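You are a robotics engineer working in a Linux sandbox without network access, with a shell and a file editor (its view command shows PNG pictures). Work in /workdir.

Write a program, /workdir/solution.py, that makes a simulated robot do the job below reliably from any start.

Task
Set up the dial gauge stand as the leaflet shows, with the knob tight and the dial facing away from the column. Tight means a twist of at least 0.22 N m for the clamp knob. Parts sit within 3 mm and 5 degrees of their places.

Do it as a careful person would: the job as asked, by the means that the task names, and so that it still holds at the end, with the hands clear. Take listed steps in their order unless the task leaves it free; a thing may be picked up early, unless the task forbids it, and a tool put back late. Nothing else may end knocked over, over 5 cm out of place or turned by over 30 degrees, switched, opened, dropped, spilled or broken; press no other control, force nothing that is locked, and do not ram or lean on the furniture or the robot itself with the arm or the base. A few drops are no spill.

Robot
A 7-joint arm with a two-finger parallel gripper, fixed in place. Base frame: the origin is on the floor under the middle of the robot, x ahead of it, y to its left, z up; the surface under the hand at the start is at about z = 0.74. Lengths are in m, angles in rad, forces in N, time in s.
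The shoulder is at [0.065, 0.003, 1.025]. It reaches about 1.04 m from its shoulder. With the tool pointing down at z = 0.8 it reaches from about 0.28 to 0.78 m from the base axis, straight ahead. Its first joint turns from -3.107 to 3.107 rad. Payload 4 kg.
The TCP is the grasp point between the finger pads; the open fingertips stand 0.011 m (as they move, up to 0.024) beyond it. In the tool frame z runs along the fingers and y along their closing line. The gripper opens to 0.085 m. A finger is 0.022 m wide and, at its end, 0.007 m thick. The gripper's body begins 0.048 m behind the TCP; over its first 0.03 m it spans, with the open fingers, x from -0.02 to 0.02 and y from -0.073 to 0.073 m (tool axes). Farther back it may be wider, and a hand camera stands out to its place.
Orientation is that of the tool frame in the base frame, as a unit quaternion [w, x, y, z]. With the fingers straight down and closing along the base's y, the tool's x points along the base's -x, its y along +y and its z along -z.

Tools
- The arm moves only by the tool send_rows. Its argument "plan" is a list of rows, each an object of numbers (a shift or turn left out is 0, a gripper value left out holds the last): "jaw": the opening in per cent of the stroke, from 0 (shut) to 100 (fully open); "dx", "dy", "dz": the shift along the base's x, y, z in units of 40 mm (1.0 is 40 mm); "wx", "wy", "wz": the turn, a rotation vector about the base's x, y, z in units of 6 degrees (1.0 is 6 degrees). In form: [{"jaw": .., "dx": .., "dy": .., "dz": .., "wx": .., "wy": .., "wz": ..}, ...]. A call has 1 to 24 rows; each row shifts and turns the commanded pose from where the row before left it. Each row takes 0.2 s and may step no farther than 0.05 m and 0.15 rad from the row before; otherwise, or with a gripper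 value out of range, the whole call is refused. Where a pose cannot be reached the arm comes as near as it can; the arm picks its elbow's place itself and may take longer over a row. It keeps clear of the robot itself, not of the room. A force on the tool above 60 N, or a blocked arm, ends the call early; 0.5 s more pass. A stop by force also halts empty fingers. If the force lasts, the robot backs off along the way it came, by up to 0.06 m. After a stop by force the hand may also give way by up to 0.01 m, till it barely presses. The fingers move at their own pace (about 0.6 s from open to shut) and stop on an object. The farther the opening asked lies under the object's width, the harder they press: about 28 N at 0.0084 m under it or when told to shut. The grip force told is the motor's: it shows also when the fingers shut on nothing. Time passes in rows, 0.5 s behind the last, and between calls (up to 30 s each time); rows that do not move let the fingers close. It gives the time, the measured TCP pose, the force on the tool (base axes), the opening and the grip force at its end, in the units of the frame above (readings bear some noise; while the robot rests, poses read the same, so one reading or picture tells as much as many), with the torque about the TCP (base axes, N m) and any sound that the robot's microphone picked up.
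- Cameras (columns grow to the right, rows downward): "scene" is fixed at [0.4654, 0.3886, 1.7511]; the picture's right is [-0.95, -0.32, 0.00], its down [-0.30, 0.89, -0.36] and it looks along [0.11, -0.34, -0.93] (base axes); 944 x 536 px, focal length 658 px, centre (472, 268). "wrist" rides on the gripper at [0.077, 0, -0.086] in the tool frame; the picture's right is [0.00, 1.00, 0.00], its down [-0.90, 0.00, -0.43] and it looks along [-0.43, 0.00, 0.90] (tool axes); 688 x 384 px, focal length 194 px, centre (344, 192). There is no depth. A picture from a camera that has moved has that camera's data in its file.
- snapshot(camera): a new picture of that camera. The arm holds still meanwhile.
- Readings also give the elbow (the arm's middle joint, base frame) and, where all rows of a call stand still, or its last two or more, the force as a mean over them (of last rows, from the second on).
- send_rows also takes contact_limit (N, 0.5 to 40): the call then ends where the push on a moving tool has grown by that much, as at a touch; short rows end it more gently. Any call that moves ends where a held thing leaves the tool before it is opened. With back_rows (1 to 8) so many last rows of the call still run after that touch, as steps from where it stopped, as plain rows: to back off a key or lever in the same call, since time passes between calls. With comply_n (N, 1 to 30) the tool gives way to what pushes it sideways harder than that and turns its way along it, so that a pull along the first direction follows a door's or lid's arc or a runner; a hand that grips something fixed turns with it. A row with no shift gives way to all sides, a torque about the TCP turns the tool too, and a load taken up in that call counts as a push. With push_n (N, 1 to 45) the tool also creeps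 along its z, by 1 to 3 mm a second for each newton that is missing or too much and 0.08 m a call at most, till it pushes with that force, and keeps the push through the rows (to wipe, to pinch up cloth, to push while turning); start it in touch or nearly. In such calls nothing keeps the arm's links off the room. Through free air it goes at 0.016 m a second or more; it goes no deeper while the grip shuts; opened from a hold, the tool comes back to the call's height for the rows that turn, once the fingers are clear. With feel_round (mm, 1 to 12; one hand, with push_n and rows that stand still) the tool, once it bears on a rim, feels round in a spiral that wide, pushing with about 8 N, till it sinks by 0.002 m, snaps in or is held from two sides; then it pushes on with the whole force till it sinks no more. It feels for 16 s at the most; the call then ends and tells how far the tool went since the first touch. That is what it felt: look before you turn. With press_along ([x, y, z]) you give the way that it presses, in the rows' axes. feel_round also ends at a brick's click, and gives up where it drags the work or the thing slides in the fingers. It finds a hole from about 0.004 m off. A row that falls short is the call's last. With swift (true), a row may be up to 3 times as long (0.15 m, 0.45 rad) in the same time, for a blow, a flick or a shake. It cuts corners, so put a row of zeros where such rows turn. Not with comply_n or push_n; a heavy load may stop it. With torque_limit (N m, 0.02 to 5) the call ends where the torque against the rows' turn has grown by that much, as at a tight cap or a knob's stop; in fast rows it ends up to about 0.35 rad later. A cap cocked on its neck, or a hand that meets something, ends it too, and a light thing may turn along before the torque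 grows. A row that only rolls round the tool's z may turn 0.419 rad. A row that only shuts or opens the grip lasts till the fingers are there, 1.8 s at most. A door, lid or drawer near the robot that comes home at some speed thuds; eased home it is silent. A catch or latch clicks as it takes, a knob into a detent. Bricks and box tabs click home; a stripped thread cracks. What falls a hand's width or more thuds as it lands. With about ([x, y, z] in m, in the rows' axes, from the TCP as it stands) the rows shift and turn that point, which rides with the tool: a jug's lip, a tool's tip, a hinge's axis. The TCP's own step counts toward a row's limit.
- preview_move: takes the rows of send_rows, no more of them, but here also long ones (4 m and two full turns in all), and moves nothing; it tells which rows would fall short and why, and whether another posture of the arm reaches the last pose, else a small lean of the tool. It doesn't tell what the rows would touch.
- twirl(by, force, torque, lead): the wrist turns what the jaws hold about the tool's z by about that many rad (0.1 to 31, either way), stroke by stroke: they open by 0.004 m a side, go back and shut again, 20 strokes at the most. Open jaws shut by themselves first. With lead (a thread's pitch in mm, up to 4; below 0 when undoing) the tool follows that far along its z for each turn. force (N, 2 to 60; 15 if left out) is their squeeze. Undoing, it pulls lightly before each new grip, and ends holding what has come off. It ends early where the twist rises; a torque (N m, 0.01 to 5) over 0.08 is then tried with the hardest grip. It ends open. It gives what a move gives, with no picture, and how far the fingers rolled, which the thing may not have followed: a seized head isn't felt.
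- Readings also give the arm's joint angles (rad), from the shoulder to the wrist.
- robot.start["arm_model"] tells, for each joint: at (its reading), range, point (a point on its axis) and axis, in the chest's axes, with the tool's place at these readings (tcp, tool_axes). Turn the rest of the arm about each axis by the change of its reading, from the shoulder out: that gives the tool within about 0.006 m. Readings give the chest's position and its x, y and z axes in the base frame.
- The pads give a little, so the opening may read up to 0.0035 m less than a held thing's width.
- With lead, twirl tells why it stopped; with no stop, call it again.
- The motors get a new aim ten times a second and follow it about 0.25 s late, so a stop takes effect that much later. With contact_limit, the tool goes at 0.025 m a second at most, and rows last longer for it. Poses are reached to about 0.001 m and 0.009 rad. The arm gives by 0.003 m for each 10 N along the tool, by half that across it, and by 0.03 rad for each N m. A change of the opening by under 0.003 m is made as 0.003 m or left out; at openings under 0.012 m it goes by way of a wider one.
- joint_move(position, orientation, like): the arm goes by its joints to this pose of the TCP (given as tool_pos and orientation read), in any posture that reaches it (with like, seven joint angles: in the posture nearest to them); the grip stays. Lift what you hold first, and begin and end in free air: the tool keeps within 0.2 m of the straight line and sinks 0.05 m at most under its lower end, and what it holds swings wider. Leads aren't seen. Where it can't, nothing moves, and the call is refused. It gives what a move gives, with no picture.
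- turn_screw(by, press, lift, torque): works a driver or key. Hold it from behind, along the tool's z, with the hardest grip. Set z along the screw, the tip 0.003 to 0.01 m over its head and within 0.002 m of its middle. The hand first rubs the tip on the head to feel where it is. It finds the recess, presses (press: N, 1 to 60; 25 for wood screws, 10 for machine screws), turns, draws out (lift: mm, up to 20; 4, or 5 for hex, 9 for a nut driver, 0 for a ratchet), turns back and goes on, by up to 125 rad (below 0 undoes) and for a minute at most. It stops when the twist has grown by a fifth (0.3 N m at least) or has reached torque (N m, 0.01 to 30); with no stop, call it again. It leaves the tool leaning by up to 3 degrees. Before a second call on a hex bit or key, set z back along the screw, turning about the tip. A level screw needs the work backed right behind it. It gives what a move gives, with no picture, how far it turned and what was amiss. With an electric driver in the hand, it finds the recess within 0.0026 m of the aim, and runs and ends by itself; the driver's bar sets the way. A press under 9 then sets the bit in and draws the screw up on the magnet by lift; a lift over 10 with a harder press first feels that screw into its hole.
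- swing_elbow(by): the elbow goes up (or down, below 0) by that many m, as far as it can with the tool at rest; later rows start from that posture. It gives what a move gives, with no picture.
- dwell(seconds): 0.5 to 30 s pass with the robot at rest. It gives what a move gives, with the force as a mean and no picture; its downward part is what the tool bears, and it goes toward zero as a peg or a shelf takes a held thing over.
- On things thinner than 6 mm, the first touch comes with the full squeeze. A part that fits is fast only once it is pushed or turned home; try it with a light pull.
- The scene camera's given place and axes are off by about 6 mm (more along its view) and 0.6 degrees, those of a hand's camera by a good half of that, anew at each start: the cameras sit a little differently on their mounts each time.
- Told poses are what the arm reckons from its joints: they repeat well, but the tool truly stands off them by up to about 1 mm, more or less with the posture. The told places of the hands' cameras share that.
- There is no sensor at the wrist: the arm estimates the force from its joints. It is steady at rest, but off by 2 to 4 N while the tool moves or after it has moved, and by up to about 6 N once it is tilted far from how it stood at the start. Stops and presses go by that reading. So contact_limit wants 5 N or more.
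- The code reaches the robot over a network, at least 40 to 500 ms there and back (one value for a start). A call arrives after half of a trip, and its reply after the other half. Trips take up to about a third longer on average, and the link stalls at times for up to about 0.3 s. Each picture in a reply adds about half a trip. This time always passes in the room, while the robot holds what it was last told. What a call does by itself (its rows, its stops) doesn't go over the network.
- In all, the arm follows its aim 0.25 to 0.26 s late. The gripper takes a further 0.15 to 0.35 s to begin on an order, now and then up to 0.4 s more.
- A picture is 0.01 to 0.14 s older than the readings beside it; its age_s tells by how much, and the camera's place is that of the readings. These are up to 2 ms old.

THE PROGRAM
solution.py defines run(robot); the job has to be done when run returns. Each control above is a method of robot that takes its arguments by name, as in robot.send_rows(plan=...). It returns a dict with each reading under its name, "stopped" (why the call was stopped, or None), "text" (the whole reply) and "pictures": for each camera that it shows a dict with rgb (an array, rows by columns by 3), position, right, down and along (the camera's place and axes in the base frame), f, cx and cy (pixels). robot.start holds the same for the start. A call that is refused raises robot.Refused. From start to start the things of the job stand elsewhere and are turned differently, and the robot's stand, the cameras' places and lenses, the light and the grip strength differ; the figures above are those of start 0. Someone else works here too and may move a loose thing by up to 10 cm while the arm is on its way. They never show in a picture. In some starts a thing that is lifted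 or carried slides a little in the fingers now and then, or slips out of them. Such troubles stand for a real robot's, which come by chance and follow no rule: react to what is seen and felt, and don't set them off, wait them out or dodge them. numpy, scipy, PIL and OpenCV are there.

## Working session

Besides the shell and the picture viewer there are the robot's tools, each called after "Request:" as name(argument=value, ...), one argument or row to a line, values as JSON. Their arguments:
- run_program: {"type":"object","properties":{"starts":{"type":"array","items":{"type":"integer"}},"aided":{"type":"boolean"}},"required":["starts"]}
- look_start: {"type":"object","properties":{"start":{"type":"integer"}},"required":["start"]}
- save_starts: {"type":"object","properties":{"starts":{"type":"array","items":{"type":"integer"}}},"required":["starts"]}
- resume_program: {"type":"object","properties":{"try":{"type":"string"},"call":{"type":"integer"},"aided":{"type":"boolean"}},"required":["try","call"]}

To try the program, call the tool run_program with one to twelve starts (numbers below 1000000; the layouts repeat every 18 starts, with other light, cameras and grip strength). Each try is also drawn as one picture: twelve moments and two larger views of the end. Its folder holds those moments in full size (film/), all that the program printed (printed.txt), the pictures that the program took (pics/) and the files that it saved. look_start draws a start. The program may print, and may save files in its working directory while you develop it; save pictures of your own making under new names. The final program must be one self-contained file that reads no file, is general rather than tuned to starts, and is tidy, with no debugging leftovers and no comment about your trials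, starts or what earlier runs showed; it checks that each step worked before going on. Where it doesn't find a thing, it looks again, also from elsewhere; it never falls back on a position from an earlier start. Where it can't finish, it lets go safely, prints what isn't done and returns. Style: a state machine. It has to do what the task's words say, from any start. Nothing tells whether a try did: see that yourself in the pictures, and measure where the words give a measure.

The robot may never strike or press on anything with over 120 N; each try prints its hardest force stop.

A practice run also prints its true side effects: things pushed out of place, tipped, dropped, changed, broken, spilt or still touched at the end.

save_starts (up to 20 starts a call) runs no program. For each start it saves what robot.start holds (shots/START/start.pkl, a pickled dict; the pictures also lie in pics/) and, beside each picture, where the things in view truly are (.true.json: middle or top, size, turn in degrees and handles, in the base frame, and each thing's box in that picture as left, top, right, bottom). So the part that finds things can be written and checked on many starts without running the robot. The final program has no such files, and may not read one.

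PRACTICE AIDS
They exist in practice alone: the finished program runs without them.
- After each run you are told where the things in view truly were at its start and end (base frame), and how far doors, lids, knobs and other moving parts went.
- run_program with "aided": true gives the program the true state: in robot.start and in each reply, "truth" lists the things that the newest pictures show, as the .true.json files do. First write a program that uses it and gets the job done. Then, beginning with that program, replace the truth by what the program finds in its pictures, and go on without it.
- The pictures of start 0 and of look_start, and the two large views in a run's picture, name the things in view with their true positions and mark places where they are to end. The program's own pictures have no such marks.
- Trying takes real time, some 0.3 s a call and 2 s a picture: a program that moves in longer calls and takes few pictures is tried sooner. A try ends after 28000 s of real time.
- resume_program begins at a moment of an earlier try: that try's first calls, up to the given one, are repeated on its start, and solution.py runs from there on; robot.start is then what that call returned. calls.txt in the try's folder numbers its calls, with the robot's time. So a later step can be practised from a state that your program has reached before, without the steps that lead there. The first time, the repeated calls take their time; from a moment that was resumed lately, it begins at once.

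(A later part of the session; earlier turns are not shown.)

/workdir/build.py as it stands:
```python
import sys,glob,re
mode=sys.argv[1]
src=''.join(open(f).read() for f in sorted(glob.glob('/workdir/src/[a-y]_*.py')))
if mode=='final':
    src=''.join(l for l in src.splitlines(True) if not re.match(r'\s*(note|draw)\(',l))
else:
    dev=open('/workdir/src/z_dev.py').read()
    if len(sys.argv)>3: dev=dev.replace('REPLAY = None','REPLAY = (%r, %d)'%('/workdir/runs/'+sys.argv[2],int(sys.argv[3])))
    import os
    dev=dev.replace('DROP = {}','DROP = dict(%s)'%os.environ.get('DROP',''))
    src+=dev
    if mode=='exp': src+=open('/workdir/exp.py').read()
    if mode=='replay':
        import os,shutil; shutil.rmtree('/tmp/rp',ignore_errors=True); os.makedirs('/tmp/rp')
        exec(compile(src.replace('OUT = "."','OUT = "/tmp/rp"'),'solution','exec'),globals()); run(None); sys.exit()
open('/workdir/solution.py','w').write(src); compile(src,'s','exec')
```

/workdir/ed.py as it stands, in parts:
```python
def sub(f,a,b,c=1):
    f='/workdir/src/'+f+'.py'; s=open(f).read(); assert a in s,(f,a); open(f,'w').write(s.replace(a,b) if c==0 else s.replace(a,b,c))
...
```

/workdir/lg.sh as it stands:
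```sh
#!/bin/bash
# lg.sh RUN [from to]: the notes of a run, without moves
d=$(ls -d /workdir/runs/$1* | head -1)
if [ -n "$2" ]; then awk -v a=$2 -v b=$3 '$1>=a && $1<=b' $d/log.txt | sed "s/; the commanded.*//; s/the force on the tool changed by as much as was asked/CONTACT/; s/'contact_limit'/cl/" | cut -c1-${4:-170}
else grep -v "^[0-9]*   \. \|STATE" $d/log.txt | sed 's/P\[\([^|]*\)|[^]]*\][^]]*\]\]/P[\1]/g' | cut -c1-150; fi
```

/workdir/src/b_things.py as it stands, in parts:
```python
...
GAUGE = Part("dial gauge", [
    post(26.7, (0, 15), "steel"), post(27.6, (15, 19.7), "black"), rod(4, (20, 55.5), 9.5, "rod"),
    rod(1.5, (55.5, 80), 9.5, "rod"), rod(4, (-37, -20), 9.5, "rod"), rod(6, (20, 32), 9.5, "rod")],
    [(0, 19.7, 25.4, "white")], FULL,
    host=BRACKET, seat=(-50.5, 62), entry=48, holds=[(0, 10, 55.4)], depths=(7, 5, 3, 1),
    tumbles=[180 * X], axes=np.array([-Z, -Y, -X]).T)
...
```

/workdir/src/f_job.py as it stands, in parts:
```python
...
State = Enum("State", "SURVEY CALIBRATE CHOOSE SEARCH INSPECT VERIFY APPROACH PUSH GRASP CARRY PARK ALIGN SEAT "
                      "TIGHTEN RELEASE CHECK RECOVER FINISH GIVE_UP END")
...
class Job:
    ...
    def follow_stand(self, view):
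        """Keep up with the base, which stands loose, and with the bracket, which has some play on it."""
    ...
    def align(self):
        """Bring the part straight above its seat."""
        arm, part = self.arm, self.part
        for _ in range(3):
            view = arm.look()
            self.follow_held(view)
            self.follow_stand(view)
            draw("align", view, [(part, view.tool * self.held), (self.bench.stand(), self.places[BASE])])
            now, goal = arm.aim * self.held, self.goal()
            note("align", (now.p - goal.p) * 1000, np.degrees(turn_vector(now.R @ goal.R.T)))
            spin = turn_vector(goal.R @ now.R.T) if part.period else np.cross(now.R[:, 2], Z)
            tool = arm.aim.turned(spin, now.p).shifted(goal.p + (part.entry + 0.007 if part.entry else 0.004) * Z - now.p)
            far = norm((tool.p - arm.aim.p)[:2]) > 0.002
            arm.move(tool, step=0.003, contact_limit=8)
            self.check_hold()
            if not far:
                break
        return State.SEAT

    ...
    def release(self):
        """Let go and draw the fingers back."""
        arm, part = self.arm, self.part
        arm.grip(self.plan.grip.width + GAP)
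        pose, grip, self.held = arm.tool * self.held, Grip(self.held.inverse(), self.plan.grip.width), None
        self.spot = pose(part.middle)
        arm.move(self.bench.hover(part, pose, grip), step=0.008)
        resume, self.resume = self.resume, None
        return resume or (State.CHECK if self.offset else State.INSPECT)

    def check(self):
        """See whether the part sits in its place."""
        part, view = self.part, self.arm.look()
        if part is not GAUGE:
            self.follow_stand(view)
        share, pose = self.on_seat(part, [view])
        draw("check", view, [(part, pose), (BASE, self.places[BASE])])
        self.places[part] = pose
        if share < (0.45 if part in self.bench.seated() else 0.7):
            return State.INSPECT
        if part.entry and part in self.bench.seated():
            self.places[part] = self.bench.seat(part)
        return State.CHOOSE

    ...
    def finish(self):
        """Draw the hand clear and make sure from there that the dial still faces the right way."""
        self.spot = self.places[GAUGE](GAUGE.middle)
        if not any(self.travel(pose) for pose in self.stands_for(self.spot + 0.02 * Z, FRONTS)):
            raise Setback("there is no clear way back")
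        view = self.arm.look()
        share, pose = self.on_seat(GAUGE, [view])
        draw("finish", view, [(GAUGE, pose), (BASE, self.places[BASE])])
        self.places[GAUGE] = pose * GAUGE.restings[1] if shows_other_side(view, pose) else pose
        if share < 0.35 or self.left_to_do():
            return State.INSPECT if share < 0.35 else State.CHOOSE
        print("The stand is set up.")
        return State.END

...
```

```bash
cd /workdir; for r in runs/024_*; do echo $r $(grep "SETBACK\|INSPECT\|SEARCH\|PUSH\|PARK\|VERIFY" $r/log.txt | sed 's/STATE //' | cut -c1-50 | tr '\n' ';'); done; grep -h "twirl" runs/024_*/log.txt | grep -v "  \. " | cut -c1-30 | tr '\n' ';'; grep -h "on seat dial" runs/024_*/log.txt | cut -c1-90
```

```text
runs/024_start66 161 PARK dial gauge;164 INSPECT dial gauge;
runs/024_start67 75 SETBACK the arm was stopped on its way;77 INSPECT height sleeve;127 INSPECT clamp knob;178 SETBACK the arm was stopped on its way;180 INSPECT flanged bush;185 VERIFY flanged bush;197 SETBACK the arm was stopped on its way;199 INSPECT flanged bush;204 VERIFY flanged bush;218 PARK flanged bush;221 INSPECT flanged bush;239 PARK flanged bush;242 INSPECT flanged bush;259 SETBACK the arm was stopped on its way;261 INSPECT flanged bush;
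runs/024_start68 98 PARK gauge bracket;101 INSPECT gauge bracket;
runs/024_start69
runs/024_start70
runs/024_start71
runs/024_start72
runs/024_start73 96 SETBACK it is not in the fingers;98 INSPECT gauge bracket;113 SETBACK it is not in the fingers;115 INSPECT gauge bracket;174 SETBACK the arm was stopped on its way;176 INSPECT flanged bush;192 SETBACK it is not in the fingers;194 INSPECT flanged bush;210 PARK flanged bush;213 INSPECT flanged bush;
runs/024_start74
runs/024_start75 118 PARK clamp knob;121 INSPECT clamp knob;
runs/024_start76 118 PARK clamp knob;121 INSPECT clamp knob;182 PARK dial gauge;185 INSPECT dial gauge;
runs/024_start77 57 SETBACK the arm was stopped on its way;59 INSPECT setting cylinder;94 SETBACK the arm was stopped on its way;96 INSPECT height sleeve;101 VERIFY height sleeve;136 SETBACK the arm was stopped on its way;138 INSPECT gauge bracket;
122 twirl 15.53 None;123 twirl 12.57 None;124 twirl 5.149 the twist at t;125 twirl 0.017 the twist at t;160 twirl 15.53 None;161 twirl 12.57 None;162 twirl 5.393 the twist at t;163 twirl 0.017 the twist at t;143 twirl 15.36 None;144 twirl 12.57 None;145 twirl 5.166 the twist at t;146 twirl 0.017 the twist at t;122 twirl 15.71 None;123 twirl 12.57 None;124 twirl 5.411 the twist at t;125 twirl 0.017 the twist at t;121 twirl 15.18 None;122 twirl 12.57 None;123 twirl 5.603 the twist at t;124 twirl 0 the twist at the w;122 twirl 15.36 None;123 twirl 12.57 None;124 twirl 5.166 the twist at t;125 twirl 0.017 the twist at t;122 twirl 15.36 None;123 twirl 12.57 None;124 twirl 5.166 the twist at t;125 twirl 0.017 the twist at t;157 twirl 15.53 None;158 twirl 12.57 None;159 twirl 5.166 the twist at t;160 twirl 0 the twist at the w;122 twirl 15.53 None;123 twirl 12.57 None;124 twirl 5.166 the twist at t;125 twirl 0.017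 the twist at t;143 twirl 15.36 None;144 twirl 12.57 None;145 twirl 5.166 the twist at t;146 twirl 0.035 the twist at t;143 twirl 15.53 None;144 twirl 12.57 None;145 twirl 5.166 the twist at t;146 twirl 0.017 the twist at t;179 twirl 15.36 None;180 twirl 12.57 None;181 twirl 5.166 the twist at t;182 twirl 0.035 the twist at t;170 on seat dial gauge 0 [0. 0. 0.] [0. 0. 0.]
190 on seat dial gauge 0.8267 [-0.   -0.01 -0.97] [ 0.    0.   -0.05]
193 on seat dial gauge 0.8385 [-0.    0.09 -0.4 ] [0.   0.   0.51]
306 on seat dial gauge 0.8062 [-0.    0.01 -1.11] [0.   0.   0.04]
310 on seat dial gauge 0.8081 [-0.    0.14 -0.09] [0.  0.  0.8]
192 on seat dial gauge 0.7582 [0.   0.06 0.29] [0.   0.   0.32]
195 on seat dial gauge 0.7595 [0.   0.07 0.15] [0.   0.   0.37]
167 on seat dial gauge 0.8067 [0.   0.09 0.1 ] [0.  0.  0.5]
171 on seat dial gauge 0.726 [ 0.    0.08 -0.29] [0.   0.   0.45]
168 on seat dial gauge 0.9426 [ 0.   -0.06 -0.09] [ 0.    0.   -0.32]
171 on seat dial gauge 0.7929 [-0.    0.15 -0.08] [0.   0.   0.87]
170 on seat dial gauge 0.7021 [-0.   -0.03  0.13] [ 0.    0.   -0.19]
173 on seat dial gauge 0.6829 [ 0.    0.03 -0.23] [0.   0.   0.18]
171 on seat dial gauge 0.9148 [-0.14 -1.65  0.35] [ 0.    0.   -9.48]
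185 on seat dial gauge 0.6771 [-0.   -0.01 -1.01] [ 0.    0.   -0.04]
187 on seat dial gauge 0.8122 [-0.    0.05 -0.33] [0.   0.   0.27]
261 on seat dial gauge 0.7936 [-0.    0.05 -0.7 ] [0.   0.   0.31]
264 on seat dial gauge 0.8029 [-0.    0.07 -0.44] [0.   0.   0.38]
169 on seat dial gauge 0.9013 [-0.02 -0.57  0.96] [ 0.    0.   -3.24]
172 on seat dial gauge 0.8365 [-0.    0.06 -0.68] [0.   0.   0.33]
190 on seat dial gauge 0.7732 [ 0.   -0.    0.99] [ 0.    0.   -0.03]
193 on seat dial gauge 0.7718 [-0.    0.08  0.26] [0.   0.   0.47]
191 on seat dial gauge 0 [0. 0. 0.] [0. 0. 0.]
212 on seat dial gauge 0.7214 [-0.   -0.12 -0.7 ] [ 0.   0.  -0.7]
215 on seat dial gauge 0.6479 [-0.    0.06  0.19] [0.   0.   0.35]
226 on seat dial gauge 0.8096 [-0.    0.07 -0.02] [0.   0.   0.38]
229 on seat dial gauge 0.8241 [-0.    0.04 -0.82] [0.   0.   0.24]
```

```bash
cd /workdir; ./lg.sh 024_start72 160 187 190 | grep -v "STATE"; ./lg.sh 024_start67 | sed -n '/^17[0-9]/,$p' | grep -v askew | cut -c1-130
```

```text
160   . joint_move   [0.635 0.0839 1.035] F [1.9 4.8 0.1] w 0.0551 39.6 t 486 
161   . send_rows 3x[  0.   0. -70.] {cl: 10} [0.6346 0.0834 0.965] F [-0.7 4.7 1.8] w 0.0551 39.6 t 489.7 
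162 held 0.8217 0.5738 7.004 [6.55 0.16 0.24] [-0.56 -0.29 -0.29]
162 stand 0.6808 [ 0.63 -0.57  0.  ] -0.1496
162 align [ 6.3   0.34 64.3 ] [-0.56 -0.3  -0.23]
163   . send_rows 4x[-6.2 -0.5 -9.2] {cl: 8} [0.6283 0.0836 0.9548] F [0 3.3 2.1] w 0.0551 39.7 t 492.2 
164 held 0.8594 0.8439 2.228 [0.66 0.05 0.66] [-0.05 -1.03 -1.07]
164 stand 0.7159 [-0.   -0.11  0.  ] -0.3025
164 align [ 0. -0. 55.] [0.   0.   0.12]
165   . send_rows 1x[-0.   0.1  0. ] {cl: 8} [0.6285 0.0833 0.9556] F [1.3 4.5 1.1] w 0.0551 39.4 t 494 
166   . send_rows 24x[  0.    0.  -28.5] {cl: 7} [0.629 0.0833 0.9264] F [-0.6 2.6 3.1] w 0.0551 39.7 t 499.4 
167   . send_rows 24x[  0.    0.  -28.5] {cl: 7} [0.6287 0.0827 0.9] F [0.4 4 5.9] w 0.0551 39.8 t 504.8 
168   . send_rows 2x[ 0.   0.  -2.4] {cl: 7} [0.6286 0.0826 0.9] F [-1.7 3.9 9.1] w 0.0551 39.9 t 505.9 
168 seating 0.1075 [-1.7  3.9  9.1] [-0.18 0.48 -0.77]
168 seated 0.1075 [-1.7  3.9  9.1]
169   . send_rows 1x[0 0 0]  [0.6285 0.0826 0.8999] F [0.2 4.5 2.8] w 0.0677 0 t 507.9 
170   . send_rows 4x[-21.2  -9.2  12.5]  [0.6073 0.0737 0.908] F [1.1 2.8 3] w 0.0677 0.1 t 509.3 
171 on seat dial gauge 0.9148 [-0.14 -1.65  0.35] [ 0.    0.   -9.48]
171 plan fit 0.04712 P[0.6527 0.0900 0.9074|x [ 0.99 -0.17  0.  ] z [ 0.  0. -1.]] P[0.6527 0.0900 0.9070|x [ 1. -0.  0.] z [ 0.  0. -1.]]
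172   . send_rows 1x[0 0 0]  [0.6076 0.0737 0.9077] F [0.9 2.8 3.1] w 0.0677 0 t 510.8 
173   . send_rows 3x[ 0.  0. 70.]  [0.6073 0.0738 0.9778] F [0.6 2.9 2.7] w 0.0677 0.1 t 513.1 
174   . joint_move   [0.6526 0.0903 0.995] F [-1.2 1.6 -0.4] w 0.0677 0 t 522.2 
175   . send_rows 2x[  0.   0. -35.] {cl: 10} [0.6526 0.0902 0.9605] F [-0.5 2 1] w 0.0677 0 t 524.2 
176 hover 0.7027 4.398 [0.14 1.92 0.  ] 8.392
176 dial -0.411 0.2129 0.2114
177   . send_rows 2x[-0.   0.5  0. ]  [0.6526 0.0901 0.9602] F [-1.3 3 -0.4] w 0.0677 0.1 t 525.5 
178   . send_rows 18x[  0.   0. -53.] {cl: 8} [0.6528 0.0903 0.9076] F [0.2 2 -0.5] w 0.0677 0.1 t 529.7 
179   . send_rows 1x[0 0 0]  [0.6529 0.0903 0.908] F [0.7 1.5 -0.1] w 0.0561 39.9 t 531.6 
180 grasped 0.4803 0.0561 [-0.7  -0.24  0.64] [-0.11  0.    0.05]
181   . send_rows 1x[0. 0. 0.]  [0.6529 0.0903 0.908] F [-0.9 2.4 0.9] w 0.0561 39.9 t 532.7 
182   . send_rows 4x[ 0.   0.  -4.3] {cl: 7} [0.6529 0.0902 0.9079] F [-2.6 2 6.6] w 0.0561 39.5 t 534.1 
182 seating 0.2678 [-2.6  2.   6.6] [-0.32 -0.14 0.04]
182 seated 0.2678 [-2.6  2.   6.6]
183   . send_rows 1x[0 0 0]  [0.6528 0.0902 0.9079] F [-0.8 2.5 0.8] w 0.0677 0.1 t 535.5 
184   . send_rows 8x[ 0.1 -0.3 57.2]  [0.6527 0.0903 0.9616] F [0 0.4 0.7] w 0.0677 0 t 537.8 
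185 on seat dial gauge 0.6771 [-0.   -0.01 -1.01] [ 0.    0.   -0.04]
186   . joint_move   [0.6111 0.1091 1.002] F [-1.7 3.9 -0.3] w 0.0677 0 t 546 
187 on seat dial gauge 0.8122 [-0.    0.05 -0.33] [0.   0.   0.27]
187 dial 0.6959 37.95 9.615
187 cpu 45.97
171 hover 0.7258 0.5515 [-0.14  0.53  0.  ] 0
175 grasped 0.7143 0.0212 [-0.89  0.29 -0.26] [-0.03  0.14 -0.14]
178 SETBACK the arm was stopped on its way
185 on seat flanged bush 0.1278 [0.   0.   3.93] [0. 0. 0.]
185 sight flanged bush 1 P[0.6477 0.0309 0.8073] [0 0.6556 0 0 0.4632 0 0 1 0 0 0.1278]
187 stand 0.7794 [ 0.62 -0.85  0.  ] -0.008455
187 on seat setting cylinder 0.7708 [ 1.32 -0.42  0.  ] [0. 0. 0.]
187 plan park 24.7 P[0.6477 0.0309 0.8076] P[0.5400 0.1600 0.7680]
191 hover 0.8966 0.09444 [-0.09  0.03  0.  ] 0
195 grasped 0.6647 0.0212 [-0.29 -0.77 -0.15] [ 0.08 -0.08  0.16]
197 SETBACK the arm was stopped on its way
204 on seat flanged bush 0.1386 [0.   0.   0.08] [0. 0. 0.]
204 sight flanged bush 1 P[0.6411 0.0311 0.8073] [0 0.529 0 0.5571 0 1 0 0.1386]
206 stand 0.7722 [ 0.21 -0.72  0.  ] 0.02386
206 on seat setting cylinder 0.68 [ 1.51 -0.5   0.  ] [0. 0. 0.]
206 plan park 24.7 P[0.6411 0.0311 0.8076] P[0.5400 0.1600 0.7680]
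210 hover 0.908 0.2571 [-0.26 -0.03  0.  ] 0
214 grasped 0.6435 0.0212 [-0.61 -0.96 -0.25] [ 0.08 -0.08  0.16]
227 on seat flanged bush 0 [0. 0. 0.] [0. 0. 0.]
227 sight flanged bush 0.8242 P[0.5404 0.1601 0.7677] [0.3236 0 0.4597 0 0.8242 0 0 0]
227 plan park 5.469 P[0.5544 0.1601 0.7790] P[0.5214 0.1278 0.7633]
231 hover 0.7624 1.075 [-0.99 -0.42  0.  ] 0
235 grasped 0.6667 0.0137 [-0.48  0.3   1.51] [-0.22  0.05  0.07]
248 on seat flanged bush 0 [0. 0. 0.] [0. 0. 0.]
248 sight flanged bush 0.8753 P[0.5265 0.1379 0.7468] [0.2487 0 0.8753 0 0.455 0 0 0]
248 plan fit 2.713 P[0.5472 0.1727 0.7709] P[0.6436 0.0030 0.8823]
252 hover 0.8679 2.374 [-0.3  -2.16  0.  ] 1.703
256 grasped 0.7174 0.0212 [ 0.05 -0.91  0.78] [ 0.06 -0.09 -0.28]
259 SETBACK the arm was stopped on its way
266 on seat flanged bush 0 [0. 0. 0.] [0. 0. 0.]
266 sight flanged bush 0.9758 P[0.5715 0.1309 0.7399] [0.9758 0 0.3942 0 0.361 0 0 0]
266 plan fit 0.002799 P[0.5715 0.1309 0.7867] P[0.6521 -0.0102 0.8807]
270 hover 0.8734 0.2006 [-0.15 -0.13  0.  ] 0
274 grasped 0.7508 0.022 [-0.21 -0.74  0.24] [ 0.24 -0.08  0.18]
279 held 0.9364 0.9082 0.5965 [-0.11 -0.36  0.46] [0. 0. 0.]
279 stand 0.851 [-0.31  0.43  0.  ] 0.1402
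279 bracket 0.8378 [-0.   0.2  0. ] 0.0478
279 align [ 0.12 -0.29 36.  ] [ 0.  -0.  -0.1]
282 seating 0.2063 [-3.9  0.8  8.9] [0.08 -0.02 0.07]
282 seated 0.2063 [-3.9  0.8  8.9]
285 stand 0.8044 [-0.11  0.24  0.  ] -0.09374
285 bracket 0.7375 [-0.   -0.05  0.  ] -0.01984
285 on seat flanged bush 0.8542 [ 0.    0.   -0.46] [0. 0. 0.]
285 plan fit 1.961 P[0.5149 -0.2286 0.7667] P[0.6346 -0.0100 0.9036]
290 hover 0.7115 3.033 [2.39 1.6  0.  ] 0.3244
290 dial 0.5439 7.247 1.887
294 grasped 0.7129 0.056 [ 0.75 -0.06 -0.17] [-0.01 -0.    0.06]
299 held 0.7427 0.3659 6.402 [2.12 0.17 1.16] [-3.27 -1.66  0.12]
299 stand 0.7942 [0.71 0.21 0.  ] 0.04384
299 align [ 1.82  0.13 65.46] [-3.26 -1.68  0.09]
303 seating -1.361 [2.2 0.5 8.3] [0.09 0.46 -0.07]
303 seated -1.361 [2.2 0.5 8.3]
306 on seat dial gauge 0.8062 [-0.    0.01 -1.11] [0.   0.   0.04]
310 on seat dial gauge 0.8081 [-0.    0.14 -0.09] [0.  0.  0.8]
310 dial 0.6422 34.48 8.499
310 cpu 108.3
```

```bash
cd /workdir; cat > /tmp/e3.py <<'E'
import sys; sys.path.insert(0,'/workdir')
from ed import *
J='f_job'
sub(J,'''        return resume or (State.CHECK if self.offset else State.INSPECT)
''','''        if resume or not self.offset:
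            return resume or State.INSPECT
        return State.FINISH if part is GAUGE else State.CHECK
''')
sub(J,'''        if part is not GAUGE:
            self.follow_stand(view)
''','''        self.follow_stand(view)
''')
sub(J,'"""Draw the hand clear and make sure from there that the dial still faces the right way."""','"""Draw the hand clear and see from there, at a slant, whether the gauge is home and faces the right way."""')
E
python /tmp/e3.py; sed -n '/def finish/,/def give_up/p' src/f_job.py; DROP="gauge=.5,bush=.5,knob=.4,bracket=.3,sleeve=.25,cylinder=.25,anvil=.25" python build.py dev
```

```text
    def finish(self):
        """Draw the hand clear and see from there, at a slant, whether the gauge is home and faces the right way."""
        self.spot = self.places[GAUGE](GAUGE.middle)
        if not any(self.travel(pose) for pose in self.stands_for(self.spot + 0.02 * Z, FRONTS)):
            raise Setback("there is no clear way back")
        view = self.arm.look()
        share, pose = self.on_seat(GAUGE, [view])
        draw("finish", view, [(GAUGE, pose), (BASE, self.places[BASE])])
        self.places[GAUGE] = pose * GAUGE.restings[1] if shows_other_side(view, pose) else pose
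        if share < 0.35 or self.left_to_do():
            return State.INSPECT if share < 0.35 else State.CHOOSE
        print("The stand is set up.")
        return State.END

    def give_up(self):
```

Request:
run_program(
  starts=[38,40,41,46,52,78,79,80,81,83],
  aided=true,
)

```text
start 38: the program ran to its end; ended at 1238 s after 315 calls; force stops 0; side effects: none; picture: runs/025_start38/film.png
truly, at the start (base frame, m): grooved anvil middle [0.678, 0.183, 0.747], turned -27.0 degrees; setting cylinder middle [0.79, 0.156, 0.75], turned 85.0 degrees; height sleeve middle [0.55, -0.008, 0.766], turned -138.0 degrees; gauge bracket middle [0.532, 0.168, 0.751], turned -125.0 degrees; flanged bush middle [0.708, -0.13, 0.796], turned -89.0 degrees; dial gauge middle [0.772, -0.295, 0.75], turned 35.0 degrees; clamp knob middle [0.523, -0.161, 0.751], turned 146.0 degrees
truly, at the end (base frame, m): grooved anvil middle [0.653, -0.01, 0.787], turned -41.0 degrees; setting cylinder middle [0.654, -0.011, 0.804], turned 70.0 degrees; gauge bracket middle [0.694, -0.01, 0.843], turned -90.0 degrees; flanged bush middle [0.695, -0.096, 0.754], turned -93.0 degrees; dial gauge middle [0.772, -0.295, 0.75], turned 35.0 degrees; clamp knob middle [0.713, -0.01, 0.865], turned 41.0 degrees; granite stand base middle [0.685, -0.01, 0.8], turned -90.0 degrees; gauge rest middle [0.708, -0.16, 0.767], turned -89.0 degrees
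Not done: flanged bush, dial gauge. Last trouble: there is no way to take it.

start 40: the program ran to its end; ended at 793 s after 254 calls; force stops 0; side effects: none; picture: runs/025_start40/film.png
truly, at the start (base frame, m): grooved anvil middle [0.608, 0.263, 0.747], turned -126.0 degrees; setting cylinder middle [0.57, 0.2, 0.75], turned -65.0 degrees; height sleeve middle [0.556, -0.098, 0.766], turned -24.0 degrees; gauge bracket middle [0.744, 0.257, 0.751], turned -41.0 degrees; flanged bush middle [0.755, -0.109, 0.796], turned -79.0 degrees; dial gauge middle [0.581, 0.03, 0.75], turned -15.0 degrees; clamp knob middle [0.8, 0.093, 0.751], turned -147.0 degrees; granite stand base middle [0.685, 0.04, 0.8], turned -90.0 degrees
truly, at the end (base frame, m): grooved anvil middle [0.653, 0.04, 0.787], turned -155.0 degrees; setting cylinder middle [0.654, 0.042, 0.804], turned -80.0 degrees; height sleeve middle [0.713, 0.04, 0.806], turned -10.0 degrees; gauge bracket middle [0.694, 0.04, 0.843], turned -90.0 degrees; flanged bush middle [0.653, 0.04, 0.848], turned -66.0 degrees; dial gauge middle [0.653, 0.04, 0.873], turned -90.0 degrees; clamp knob middle [0.713, 0.04, 0.865], turned 154.0 degrees; granite stand base middle [0.685, 0.04, 0.8], turned -90.0 degrees; gauge rest middle [0.761, -0.138, 0.767], turned -79.0 degrees; gauge stand leaflet middle [0.946, 0.029, 0.873], turned -90.0 degrees
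The stand is set up.

start 41: the program ran to its end; ended at 1351 s after 432 calls; force stops 0; side effects: none; picture: runs/025_start41/film.png
truly, at the start (base frame, m): grooved anvil middle [0.701, 0.345, 0.747], turned 94.0 degrees; setting cylinder middle [0.709, 0.285, 0.75], turned 118.0 degrees; height sleeve middle [0.514, 0.098, 0.766], turned -48.0 degrees; gauge bracket middle [0.616, 0.324, 0.751], turned -22.0 degrees; flanged bush middle [0.741, -0.133, 0.796], turned -64.0 degrees; dial gauge middle [0.635, -0.209, 0.75], turned -61.0 degrees; clamp knob middle [0.551, -0.07, 0.751], turned 118.0 degrees; granite stand base middle [0.685, 0.09, 0.8], turned -90.0 degrees
truly, at the end (base frame, m): grooved anvil middle [0.653, 0.09, 0.787], turned 51.0 degrees; setting cylinder middle [0.653, 0.09, 0.804], turned 89.0 degrees; height sleeve middle [0.713, 0.09, 0.806], turned 32.0 degrees; gauge bracket middle [0.694, 0.09, 0.843], turned -90.0 degrees; flanged bush middle [0.653, 0.09, 0.848], turned -165.0 degrees; dial gauge middle [0.653, 0.09, 0.873], turned -90.0 degrees; clamp knob middle [0.713, 0.09, 0.865], turned 21.0 degrees; granite stand base middle [0.685, 0.09, 0.8], turned -90.0 degrees; gauge stand leaflet middle [0.943, 0.047, 0.873], turned -89.0 degrees; gauge rest middle [0.754, -0.16, 0.767], turned -64.0 degrees
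The stand is set up.

start 46: the program ran to its end; ended at 701 s after 259 calls; force stops 0; side effects: gs gauge was dropped, not set down; gs arm was dropped, not set down; picture: runs/025_start46/film.png
truly, at the start (base frame, m): grooved anvil middle [0.524, -0.059, 0.747], turned -137.0 degrees; setting cylinder middle [0.806, 0.226, 0.75], turned 53.0 degrees; height sleeve middle [0.531, 0.068, 0.766], turned 44.0 degrees; gauge bracket middle [0.644, 0.272, 0.751], turned -41.0 degrees; flanged bush middle [0.749, -0.204, 0.796], turned -83.0 degrees; dial gauge middle [0.556, -0.202, 0.75], turned 124.0 degrees; clamp knob middle [0.657, -0.265, 0.751], turned -86.0 degrees; gauge rest middle [0.753, -0.234, 0.767], turned -83.0 degrees; granite stand base middle [0.685, -0.01, 0.8], turned -90.0 degrees
truly, at the end (base frame, m): grooved anvil middle [0.653, -0.01, 0.787], turned -139.0 degrees; setting cylinder middle [0.654, -0.01, 0.804], turned 70.0 degrees; height sleeve middle [0.713, -0.01, 0.806], turned 33.0 degrees; gauge bracket middle [0.694, -0.01, 0.843], turned -90.0 degrees; flanged bush middle [0.654, -0.01, 0.848], turned -72.0 degrees; dial gauge middle [0.654, -0.01, 0.873], turned -90.0 degrees; clamp knob middle [0.713, -0.01, 0.865], turned -173.0 degrees; granite stand base middle [0.685, -0.01, 0.8], turned -90.0 degrees; gauge stand leaflet middle [0.923, -0.04, 0.873], turned -98.0 degrees; gauge rest middle [0.753, -0.238, 0.767], turned -79.0 degrees
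The stand is set up.

start 52: the program ran to its end; ended at 1133 s after 378 calls; force stops 0; side effects: none; picture: runs/025_start52/film.png
truly, at the start (base frame, m): grooved anvil middle [0.783, 0.366, 0.747], turned -126.0 degrees; setting cylinder middle [0.582, 0.291, 0.75], turned -19.0 degrees; height sleeve middle [0.681, 0.241, 0.766], turned 86.0 degrees; gauge bracket middle [0.564, 0.15, 0.751], turned -124.0 degrees; flanged bush middle [0.74, -0.058, 0.796], turned -116.0 degrees; dial gauge middle [0.655, -0.263, 0.75], turned -54.0 degrees; clamp knob middle [0.616, 0.04, 0.751], turned 114.0 degrees
truly, at the end (base frame, m): grooved anvil middle [0.703, 0.091, 0.787], turned 176.0 degrees; setting cylinder middle [0.704, 0.091, 0.804], turned -49.0 degrees; height sleeve middle [0.763, 0.09, 0.806], turned 72.0 degrees; gauge bracket middle [0.744, 0.09, 0.843], turned -90.0 degrees; flanged bush middle [0.703, 0.091, 0.848], turned 105.0 degrees; dial gauge middle [0.703, 0.091, 0.873], turned -90.0 degrees; clamp knob middle [0.763, 0.091, 0.865], turned -3.0 degrees; granite stand base middle [0.735, 0.09, 0.8], turned -90.0 degrees; gauge rest middle [0.726, -0.085, 0.767], turned -116.0 degrees; gauge stand leaflet middle [0.974, 0.182, 0.873], turned -93.0 degrees
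The stand is set up.

start 78: the program ran to its end; ended at 1262 s after 338 calls; force stops 0; side effects: none; picture: runs/025_start78/film.png
truly, at the start (base frame, m): grooved anvil middle [0.537, 0.144, 0.747], turned 96.0 degrees; setting cylinder middle [0.744, 0.304, 0.75], turned -155.0 degrees; height sleeve middle [0.508, 0.063, 0.766], turned 90.0 degrees; gauge bracket middle [0.723, 0.502, 0.751], turned -39.0 degrees; flanged bush middle [0.695, -0.108, 0.796], turned -117.0 degrees; dial gauge middle [0.782, 0.007, 0.75], turned -38.0 degrees; clamp knob middle [0.557, 0.253, 0.751], turned -47.0 degrees; gauge rest middle [0.682, -0.135, 0.767], turned -117.0 degrees
truly, at the end (base frame, m): grooved anvil middle [0.653, 0.14, 0.787], turned 81.0 degrees; setting cylinder middle [0.653, 0.14, 0.804], turned 175.0 degrees; height sleeve middle [0.713, 0.14, 0.806], turned 76.0 degrees; gauge bracket middle [0.694, 0.141, 0.843], turned -91.0 degrees; flanged bush middle [0.653, 0.141, 0.848], turned -106.0 degrees; dial gauge middle [0.653, 0.141, 0.873], turned -91.0 degrees; clamp knob middle [0.713, 0.14, 0.865], turned 161.0 degrees; granite stand base middle [0.685, 0.14, 0.8], turned -90.0 degrees; gauge stand leaflet middle [0.945, 0.151, 0.873], turned -90.0 degrees; gauge rest middle [0.682, -0.135, 0.767], turned -117.0 degrees
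The stand is set up.

start 79: the program ran to its end; ended at 1258 s after 349 calls; force stops 0; side effects: none; picture: runs/025_start79/film.png
truly, at the start (base frame, m): grooved anvil middle [0.635, 0.307, 0.747], turned 44.0 degrees; setting cylinder middle [0.515, 0.44, 0.75], turned 16.0 degrees; height sleeve middle [0.711, 0.306, 0.766], turned 33.0 degrees; gauge bracket middle [0.759, 0.502, 0.751], turned 136.0 degrees; flanged bush middle [0.762, -0.038, 0.796], turned -85.0 degrees; dial gauge middle [0.611, -0.054, 0.75], turned -119.0 degrees; clamp knob middle [0.716, -0.157, 0.751], turned -165.0 degrees
truly, at the end (base frame, m): grooved anvil middle [0.653, 0.14, 0.787], turned 59.0 degrees; setting cylinder middle [0.653, 0.14, 0.804], turned -57.0 degrees; height sleeve middle [0.713, 0.14, 0.806], turned 3.0 degrees; gauge bracket middle [0.694, 0.14, 0.843], turned -90.0 degrees; flanged bush middle [0.653, 0.14, 0.848], turned -85.0 degrees; dial gauge middle [0.78, 0.152, 0.764], turned 23.0 degrees; clamp knob middle [0.713, 0.14, 0.865], turned 96.0 degrees; granite stand base middle [0.685, 0.14, 0.8], turned -90.0 degrees; gauge rest middle [0.765, -0.068, 0.767], turned -85.0 degrees
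Not done: dial gauge. Last trouble: there is no way to take it.

start 80: the program ran to its end; ended at 876 s after 295 calls; force stops 0; side effects: none; picture: runs/025_start80/film.png
truly, at the start (base frame, m): grooved anvil middle [0.692, 0.215, 0.747], turned 15.0 degrees; setting cylinder middle [0.818, 0.066, 0.75], turned -164.0 degrees; height sleeve middle [0.545, 0.125, 0.766], turned 113.0 degrees; gauge bracket middle [0.444, 0.266, 0.751], turned -73.0 degrees; flanged bush middle [0.626, -0.156, 0.796], turned -105.0 degrees; dial gauge middle [0.746, -0.146, 0.75], turned 10.0 degrees; clamp knob middle [0.554, -0.075, 0.751], turned 91.0 degrees; gauge rest middle [0.618, -0.185, 0.767], turned -105.0 degrees
truly, at the end (base frame, m): grooved anvil middle [0.653, 0.04, 0.787], turned -11.0 degrees; setting cylinder middle [0.654, 0.04, 0.804], turned -147.0 degrees; height sleeve middle [0.713, 0.04, 0.806], turned 98.0 degrees; gauge bracket middle [0.694, 0.04, 0.843], turned -90.0 degrees; flanged bush middle [0.653, 0.04, 0.848], turned -90.0 degrees; dial gauge middle [0.653, 0.04, 0.873], turned -90.0 degrees; clamp knob middle [0.713, 0.04, 0.865], turned 22.0 degrees; granite stand base middle [0.685, 0.04, 0.8], turned -90.0 degrees; gauge rest middle [0.618, -0.185, 0.767], turned -105.0 degrees; gauge stand leaflet middle [0.961, 0.054, 0.873], turned -89.0 degrees
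The stand is set up.

start 81: the program ran to its end; ended at 1146 s after 360 calls; force stops 0; side effects: none; picture: runs/025_start81/film.png
truly, at the start (base frame, m): grooved anvil middle [0.652, 0.226, 0.747], turned 113.0 degrees; setting cylinder middle [0.609, 0.299, 0.75], turned -87.0 degrees; height sleeve middle [0.529, 0.298, 0.766], turned -89.0 degrees; gauge bracket middle [0.496, 0.129, 0.751], turned 97.0 degrees; flanged bush middle [0.789, -0.142, 0.796], turned -120.0 degrees; dial gauge middle [0.562, -0.234, 0.75], turned -42.0 degrees; clamp knob middle [0.467, 0.0, 0.751], turned -143.0 degrees; granite stand base middle [0.685, 0.04, 0.8], turned -90.0 degrees
truly, at the end (base frame, m): grooved anvil middle [0.653, 0.04, 0.787], turned 98.0 degrees; setting cylinder middle [0.654, 0.041, 0.804], turned -116.0 degrees; height sleeve middle [0.713, 0.04, 0.806], turned -119.0 degrees; gauge bracket middle [0.694, 0.04, 0.843], turned -90.0 degrees; flanged bush middle [0.653, 0.04, 0.848], turned -45.0 degrees; dial gauge middle [0.653, 0.04, 0.873], turned -90.0 degrees; clamp knob middle [0.713, 0.04, 0.865], turned 109.0 degrees; granite stand base middle [0.685, 0.04, 0.8], turned -90.0 degrees; gauge rest middle [0.775, -0.169, 0.767], turned -119.0 degrees; gauge stand leaflet middle [0.95, -0.089, 0.873], turned -89.0 degrees
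The stand is set up.

start 83: the program ran to its end; ended at 741 s after 252 calls; force stops 0; side effects: none; picture: runs/025_start83/film.png
truly, at the start (base frame, m): grooved anvil middle [0.505, -0.031, 0.747], turned 54.0 degrees; setting cylinder middle [0.492, 0.227, 0.75], turned -21.0 degrees; height sleeve middle [0.564, 0.206, 0.766], turned 45.0 degrees; gauge bracket middle [0.833, 0.285, 0.751], turned 151.0 degrees; flanged bush middle [0.607, -0.183, 0.796], turned -89.0 degrees; dial gauge middle [0.742, -0.101, 0.75], turned 117.0 degrees; clamp knob middle [0.413, -0.074, 0.751], turned 0.0 degrees; gauge rest middle [0.607, -0.213, 0.767], turned -89.0 degrees
truly, at the end (base frame, m): grooved anvil middle [0.653, 0.04, 0.787], turned -16.0 degrees; setting cylinder middle [0.654, 0.04, 0.804], turned -51.0 degrees; height sleeve middle [0.713, 0.04, 0.806], turned 30.0 degrees; gauge bracket middle [0.694, 0.04, 0.843], turned -90.0 degrees; flanged bush middle [0.653, 0.041, 0.848], turned -74.0 degrees; dial gauge middle [0.653, 0.041, 0.873], turned -90.0 degrees; clamp knob middle [0.713, 0.04, 0.865], turned -103.0 degrees; granite stand base middle [0.685, 0.04, 0.8], turned -90.0 degrees; gauge rest middle [0.607, -0.213, 0.767], turned -89.0 degrees; gauge stand leaflet middle [0.929, -0.075, 0.873], turned -91.0 degrees
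The stand is set up.
```

```bash
cd /workdir; grep -h DROPPED runs/025_*/log.txt | wc -l; ./lg.sh 025_start46 | grep -v "askew\|hover\|grasped\|stand \|held\|seating" | sed -n '10,$p' | cut -c1-170; grep DROPPED runs/025_start46/log.txt
```

```text
23
27 sight setting cylinder 0.9768 P[0.8066 0.2257 0.7396] [0.9768]
27 plan fit 0.01446 P[0.5249 -0.0594 0.7646] P[0.6539 -0.0103 0.8046]
41 align [ 0.05 -0.11 24.  ] [-0.   -0.    0.14]
43 seated 0.6 [-0.2  1.   0.5]
46 on seat grooved anvil 0.8763 [0.   0.   0.49] [0. 0. 0.]
46 plan fit 0.9966 P[0.8015 0.2243 0.7695] P[0.6485 -0.0100 0.8235]
60 DROPPED cylinder 0.8006 P[0.7009 0.0289 0.8720] [[[0.702 0.03 0.79] 25 0 [0.78 0.8]]]
60 SETBACK the arm was stopped on its way
68 on seat setting cylinder 0.5769 [2.38 3.46 0.  ] [0. 0. 0.]
68 sight setting cylinder 1 P[0.7024 0.0290 0.7792] [0 1 0 0 0.6632 0 0.5769]
68 plan fit 0.08449 P[0.7024 0.0290 0.8073] P[0.6538 -0.0100 0.8217]
81 align [ 0.05  0.03 16.  ] [ 0.    0.   -0.01]
83 seated -0.4004 [-2.1  1.4  6.1]
86 on seat setting cylinder 0.7838 [ 0.86 -0.34  0.  ] [0. 0. 0.]
86 plan fit 0.01325 P[0.5318 0.0674 0.7876] P[0.7138 -0.0102 0.8276]
100 align [ 0.43 -0.07 89.  ] [ 0.   -0.   -0.02]
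105 seated 2.901 [-5.3  0.6 16.1]
108 on seat height sleeve 0.9559 [ 0.    0.   -0.54] [0. 0. 0.]
108 plan fit 0.04331 P[0.6524 0.2803 0.7667] P[0.7052 -0.0101 0.8587]
118 SETBACK it is not in the fingers
126 on seat gauge bracket 0 [0. 0. 0.] [0. 0. 0.]
126 sight gauge bracket 0.8979 P[0.6593 0.2852 0.7396] [0.8979 0.2997 0]
126 plan fit 0.04565 P[0.6542 0.2790 0.7667] P[0.7052 -0.0101 0.8587]
139 DROPPED bracket 0.4735 P[0.7035 0.1466 0.8494] [[[0.687 0.138 0.751] -63 0 [0.74 0.762]]]
139 SETBACK the arm was stopped on its way
146 on seat gauge bracket 0.09723 [-0.01  0.64  5.86] [-0.   -0.05  4.56]
146 sight gauge bracket 0.9254 P[0.7045 0.1460 0.7396] [0.9254 0 0.2811 0 0.09723]
146 plan fit 0.02597 P[0.6974 0.1424 0.7667] P[0.7052 -0.0101 0.8587]
159 align [ 0.11 -0.07 37.  ] [-0.    0.   -0.02]
162 seated 0.1183 [-4.   0.2  6.9]
165 on seat gauge bracket 0.8075 [0.27 0.03 0.24] [ 0.   -1.4   0.24]
165 plan fit 0.01208 P[0.6583 -0.2656 0.7697] P[0.7130 -0.0101 0.8837]
179 align [-0.26 -0.95 20.13] [-0.    0.   -0.03]
181 seated 0.03139 [0.6 1.2 1.7]
182 twirl 15.53 None
183 twirl 12.57 None
184 twirl 5.166 the twist at the wrist rose to the torque asked for
185 twirl 0.297 the twist at the wrist rose to the torque asked for
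188 on seat clamp knob 0.7806 [0.   0.   0.36] [0. 0. 0.]
188 plan fit 0.3668 P[0.7466 -0.2040 0.8297] P[0.6502 -0.0100 0.8817]
202 bracket 0.8333 [ 0.   -0.09  0.  ] -0.01305
202 align [-0.07  0.12 36.  ] [ 0.   -0.    0.03]
205 seated 0.00776 [-2.5 -1.6  6. ]
208 bracket 0.7039 [ 0.   -0.11  0.  ] -0.04195
208 on seat flanged bush 0.913 [ 0.    0.   -1.56] [0. 0. 0.]
208 plan fit 1.965 P[0.5317 -0.2203 0.7664] P[0.6362 -0.0101 0.9033]
213 dial 0.5525 10.65 2.634
222 DROPPED gauge 0.7532 P[0.6342 -0.1255 0.9402] [[[0.689 -0.148 0.75] -99 90 [0.74 0.76]]]
222 SETBACK the arm was stopped on its way
230 on seat dial gauge 0.5473 [-0.35 -2.61  5.12] [  0.     0.   -15.12]
230 sight dial gauge 0.7617 P[0.7118 -0.1518 0.7396] [0.7617 0 0.2077 0.4915 0.07768 0.2619 0.5473]
230 dial 0.918 26.96 6.507
232 on seat setting cylinder 0.8293 [ 1.1  -0.37  0.  ] [0. 0. 0.]
232 plan fit 2.839 P[0.7133 -0.1531 0.7648] P[0.6398 -0.0118 0.8954]
237 dial 0.8057 13.9 3.767
246 align [ 6.89  4.17 57.09] [0.69 0.44 0.3 ]
248 align [-4.52 -3.17 58.93] [ 1.82 -1.88 -1.02]
250 align [ 0.13 -0.07 55.  ] [-0.   -0.   -0.08]
254 seated -0.3186 [-0.2 -3.2  6.8]
259 on seat dial gauge 0.8507 [ 0.    0.02 -0.63] [0.   0.   0.14]
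259 dial 0.6507 30.22 10.36
259 cpu 62.57
60 DROPPED cylinder 0.8006 P[0.7009 0.0289 0.8720|x [ 0.98 -0.2  -0.01] z [ 0.01 -0.    1.  ]] [[[0.702 0.03 0.79] 25 0 [0.78 0.8]]]
139 DROPPED bracket 0.4735 P[0.7035 0.1466 0.8494|x [0.9  0.45 0.  ] z [-0.  0.  1.]] [[[0.687 0.138 0.751] -63 0 [0.74 0.762]]]
222 DROPPED gauge 0.7532 P[0.6342 -0.1255 0.9402|x [-0.11  0.43 -0.9 ] z [-0.85  0.42  0.31]] [[[0.689 -0.148 0.75] -99 90 [0.74 0.76]]]
```

```bash
cd /workdir; ./lg.sh 025_start79 | grep -v "askew\|hover\|grasped\|stand \|held\|seating" | tail -42 | cut -c1-170; grep "DROPPED gauge" runs/025_start79/log.txt; ./lg.sh 025_start38 | grep -v "askew\|hover\|grasped\|stand \|held\|seating" | sed -n '/DROPPED bush/,$p' | head -20| cut -c1-170
```

```text
267 sight dial gauge 0.383 P[0.7745 0.1714 0.7590] [0.322 0.2276 0.2355 0.383 0.2432 0.3555 0.1427]
274 on seat dial gauge 0.2277 [-3.84 -7.89  4.16] [  0.     0.   -52.03]
274 sight dial gauge 0.4699 P[0.7808 0.1735 0.7590] [0.4676 0.2243 0.1541 0.4699 0.1963 0.1208 0.2277]
274 dial 0.7882 46.44 11.68
274 SETBACK there is no way to take it
279 on seat dial gauge 0.1446 [-7.92 -9.79 24.63] [  0.     0.   -78.08]
279 sight dial gauge 0.5108 P[0.7738 0.1719 0.7393] [0.5108 0.2438 0.2847 0.432 0.2521 0.1847 0.1446]
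286 on seat dial gauge 0.2127 [-4.92 -8.62 22.11] [  0.     0.   -59.51]
286 sight dial gauge 0.4733 P[0.7815 0.1739 0.7590] [0.455 0.2109 0 0.4733 0.207 0.1279 0.2127]
286 dial 0.7896 46.9 11.27
286 SETBACK there is no way to take it
291 on seat dial gauge 0.1226 [-7.85 -9.78 22.02] [  0.     0.   -77.66]
291 sight dial gauge 0.4957 P[0.7737 0.1721 0.7393] [0.4957 0.2186 0.3119 0.4005 0.258 0.1398 0.1226]
298 on seat dial gauge 0.2102 [-3.82 -7.87  3.69] [  0.     0.   -51.91]
298 sight dial gauge 0.4755 P[0.7808 0.1734 0.7590] [0.4294 0.2438 0.1325 0.4755 0.2006 0.1417 0.2102]
298 dial 0.7891 49.44 15.27
298 SETBACK there is no way to take it
304 on seat dial gauge 0.1268 [-7.85 -9.78 24.94] [  0.     0.   -77.64]
304 sight dial gauge 0.4415 P[0.7727 0.1717 0.7590] [0.408 0.2124 0.2975 0.4415 0.2406 0.3579 0.1268]
311 on seat dial gauge 0.1966 [-3.77 -7.83  4.95] [  0.     0.   -51.51]
311 sight dial gauge 0.488 P[0.7813 0.1735 0.7590] [0.4682 0.2414 0 0.488 0.2095 0.1236 0.1966]
311 dial 0.7869 48.64 13.68
311 SETBACK there is no way to take it
316 on seat dial gauge 0.1724 [-7.91 -9.79 23.57] [  0.     0.   -78.02]
316 sight dial gauge 0.4938 P[0.7737 0.1719 0.7393] [0.4938 0.2113 0.2828 0.3675 0.27 0.2527 0.1724]
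323 on seat dial gauge 0.2022 [-5.16 -8.76 24.89] [  0.    0.  -61.1]
323 sight dial gauge 0.4909 P[0.7740 0.1718 0.7393] [0.4909 0.2467 0.1507 0.4806 0.173 0.1314 0.2022]
323 dial 0.79 43.6 9.537
323 SETBACK there is no way to take it
328 on seat dial gauge 0.09438 [-8.19  9.82 11.93] [ 0.   -0.   79.47]
328 sight dial gauge 0.4952 P[0.7734 0.1722 0.7393] [0.4952 0.2154 0.2517 0.4606 0.243 0.316 0.09438]
335 on seat dial gauge 0.2055 [-3.98 -8.    4.52] [  0.     0.   -53.09]
335 sight dial gauge 0.4734 P[0.7803 0.1733 0.7590] [0.4651 0.2601 0 0.4734 0.184 0.1557 0.2055]
335 dial 0.7869 46.28 14.18
335 SETBACK there is no way to take it
340 on seat dial gauge 0.135 [-7.95 -9.8  23.11] [  0.     0.   -78.25]
340 sight dial gauge 0.4092 P[0.7737 0.1715 0.7393] [0.4092 0.2386 0.2962 0.3781 0.2412 0.2119 0.135]
347 on seat dial gauge 0.1639 [-4.88 -8.6  22.98] [ -0.     0.   -59.26]
347 sight dial gauge 0.4643 P[0.7812 0.1734 0.7590] [0.4591 0.2421 0 0.4643 0.2034 0.1499 0.1639]
347 dial 0.7891 48.64 13.21
347 SETBACK there is no way to take it
349 cpu 319.4
224 DROPPED gauge 0.6413 P[0.7423 0.1502 1.0019|x [-0.52  0.16 -0.84] z [-0.85 -0.12  0.51]] [[[0.78 0.152 0.764] 23 79 [0.725 0.803]]]
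165 DROPPED bush 0.2961 P[0.6947 -0.0940 0.8464] [[[0.695 -0.096 0.754] -93 0 [0.74 0.768]]]
165 SETBACK the arm was stopped on its way
172 on seat flanged bush 0.09264 [0.   0.   0.95] [0. 0. 0.]
172 sight flanged bush 0.2138 P[0.6694 -0.1127 0.7467] [0 0 0 0.2138 0 0 0.1805 0 0 0.1537 0.09264]
176 on seat flanged bush 0.09513 [0.   0.   0.97] [0. 0. 0.]
176 sight flanged bush 0.6655 P[0.6942 -0.0959 0.7398] [0.6655 0 0 0.3033 0 0 0.3811 0 0 0.2034 0.09513]
180 on seat setting cylinder 0.5574 [ 4.04 -1.2   0.  ] [0. 0. 0.]
185 on seat setting cylinder 0.4147 [ 5.04 -5.    0.  ] [0. 0. 0.]
185 sight setting cylinder 0.5299 P[0.6968 -0.1827 0.8063] [0 0 0.5271 0 0.1009 0.5299 0.4147]
190 on seat setting cylinder 0 [0. 0. 0.] [0. 0. 0.]
190 sight setting cylinder 0.2935 P[0.7040 -0.1181 0.8063] [0 0 0.2805 0 0 0.2935 0]
195 on seat setting cylinder 0.634 [ 0.05 -3.3   0.  ] [0. 0. 0.]
195 sight setting cylinder 0.634 P[0.6529 -0.0131 0.7938] [0 0 0.2806 0 0 0.292 0.634]
195 plan fit 5.545 P[0.6317 -0.0131 0.8191] P[0.6316 -0.0098 0.8191]
209 align [-40.03  -0.26   4.  ] [-0.    0.    0.03]
211 align [-0.04 -0.16  4.  ] [-0.   -0.    0.01]
213 seated 0.06154 [ 0.2 -1.   1.2]
216 on seat setting cylinder 0.5535 [ 2.01 -0.56  0.  ] [0. 0. 0.]
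216 SETBACK there is no way to take it
222 on seat flanged bush 0.0816 [0.   0.   0.78] [0. 0. 0.]
```

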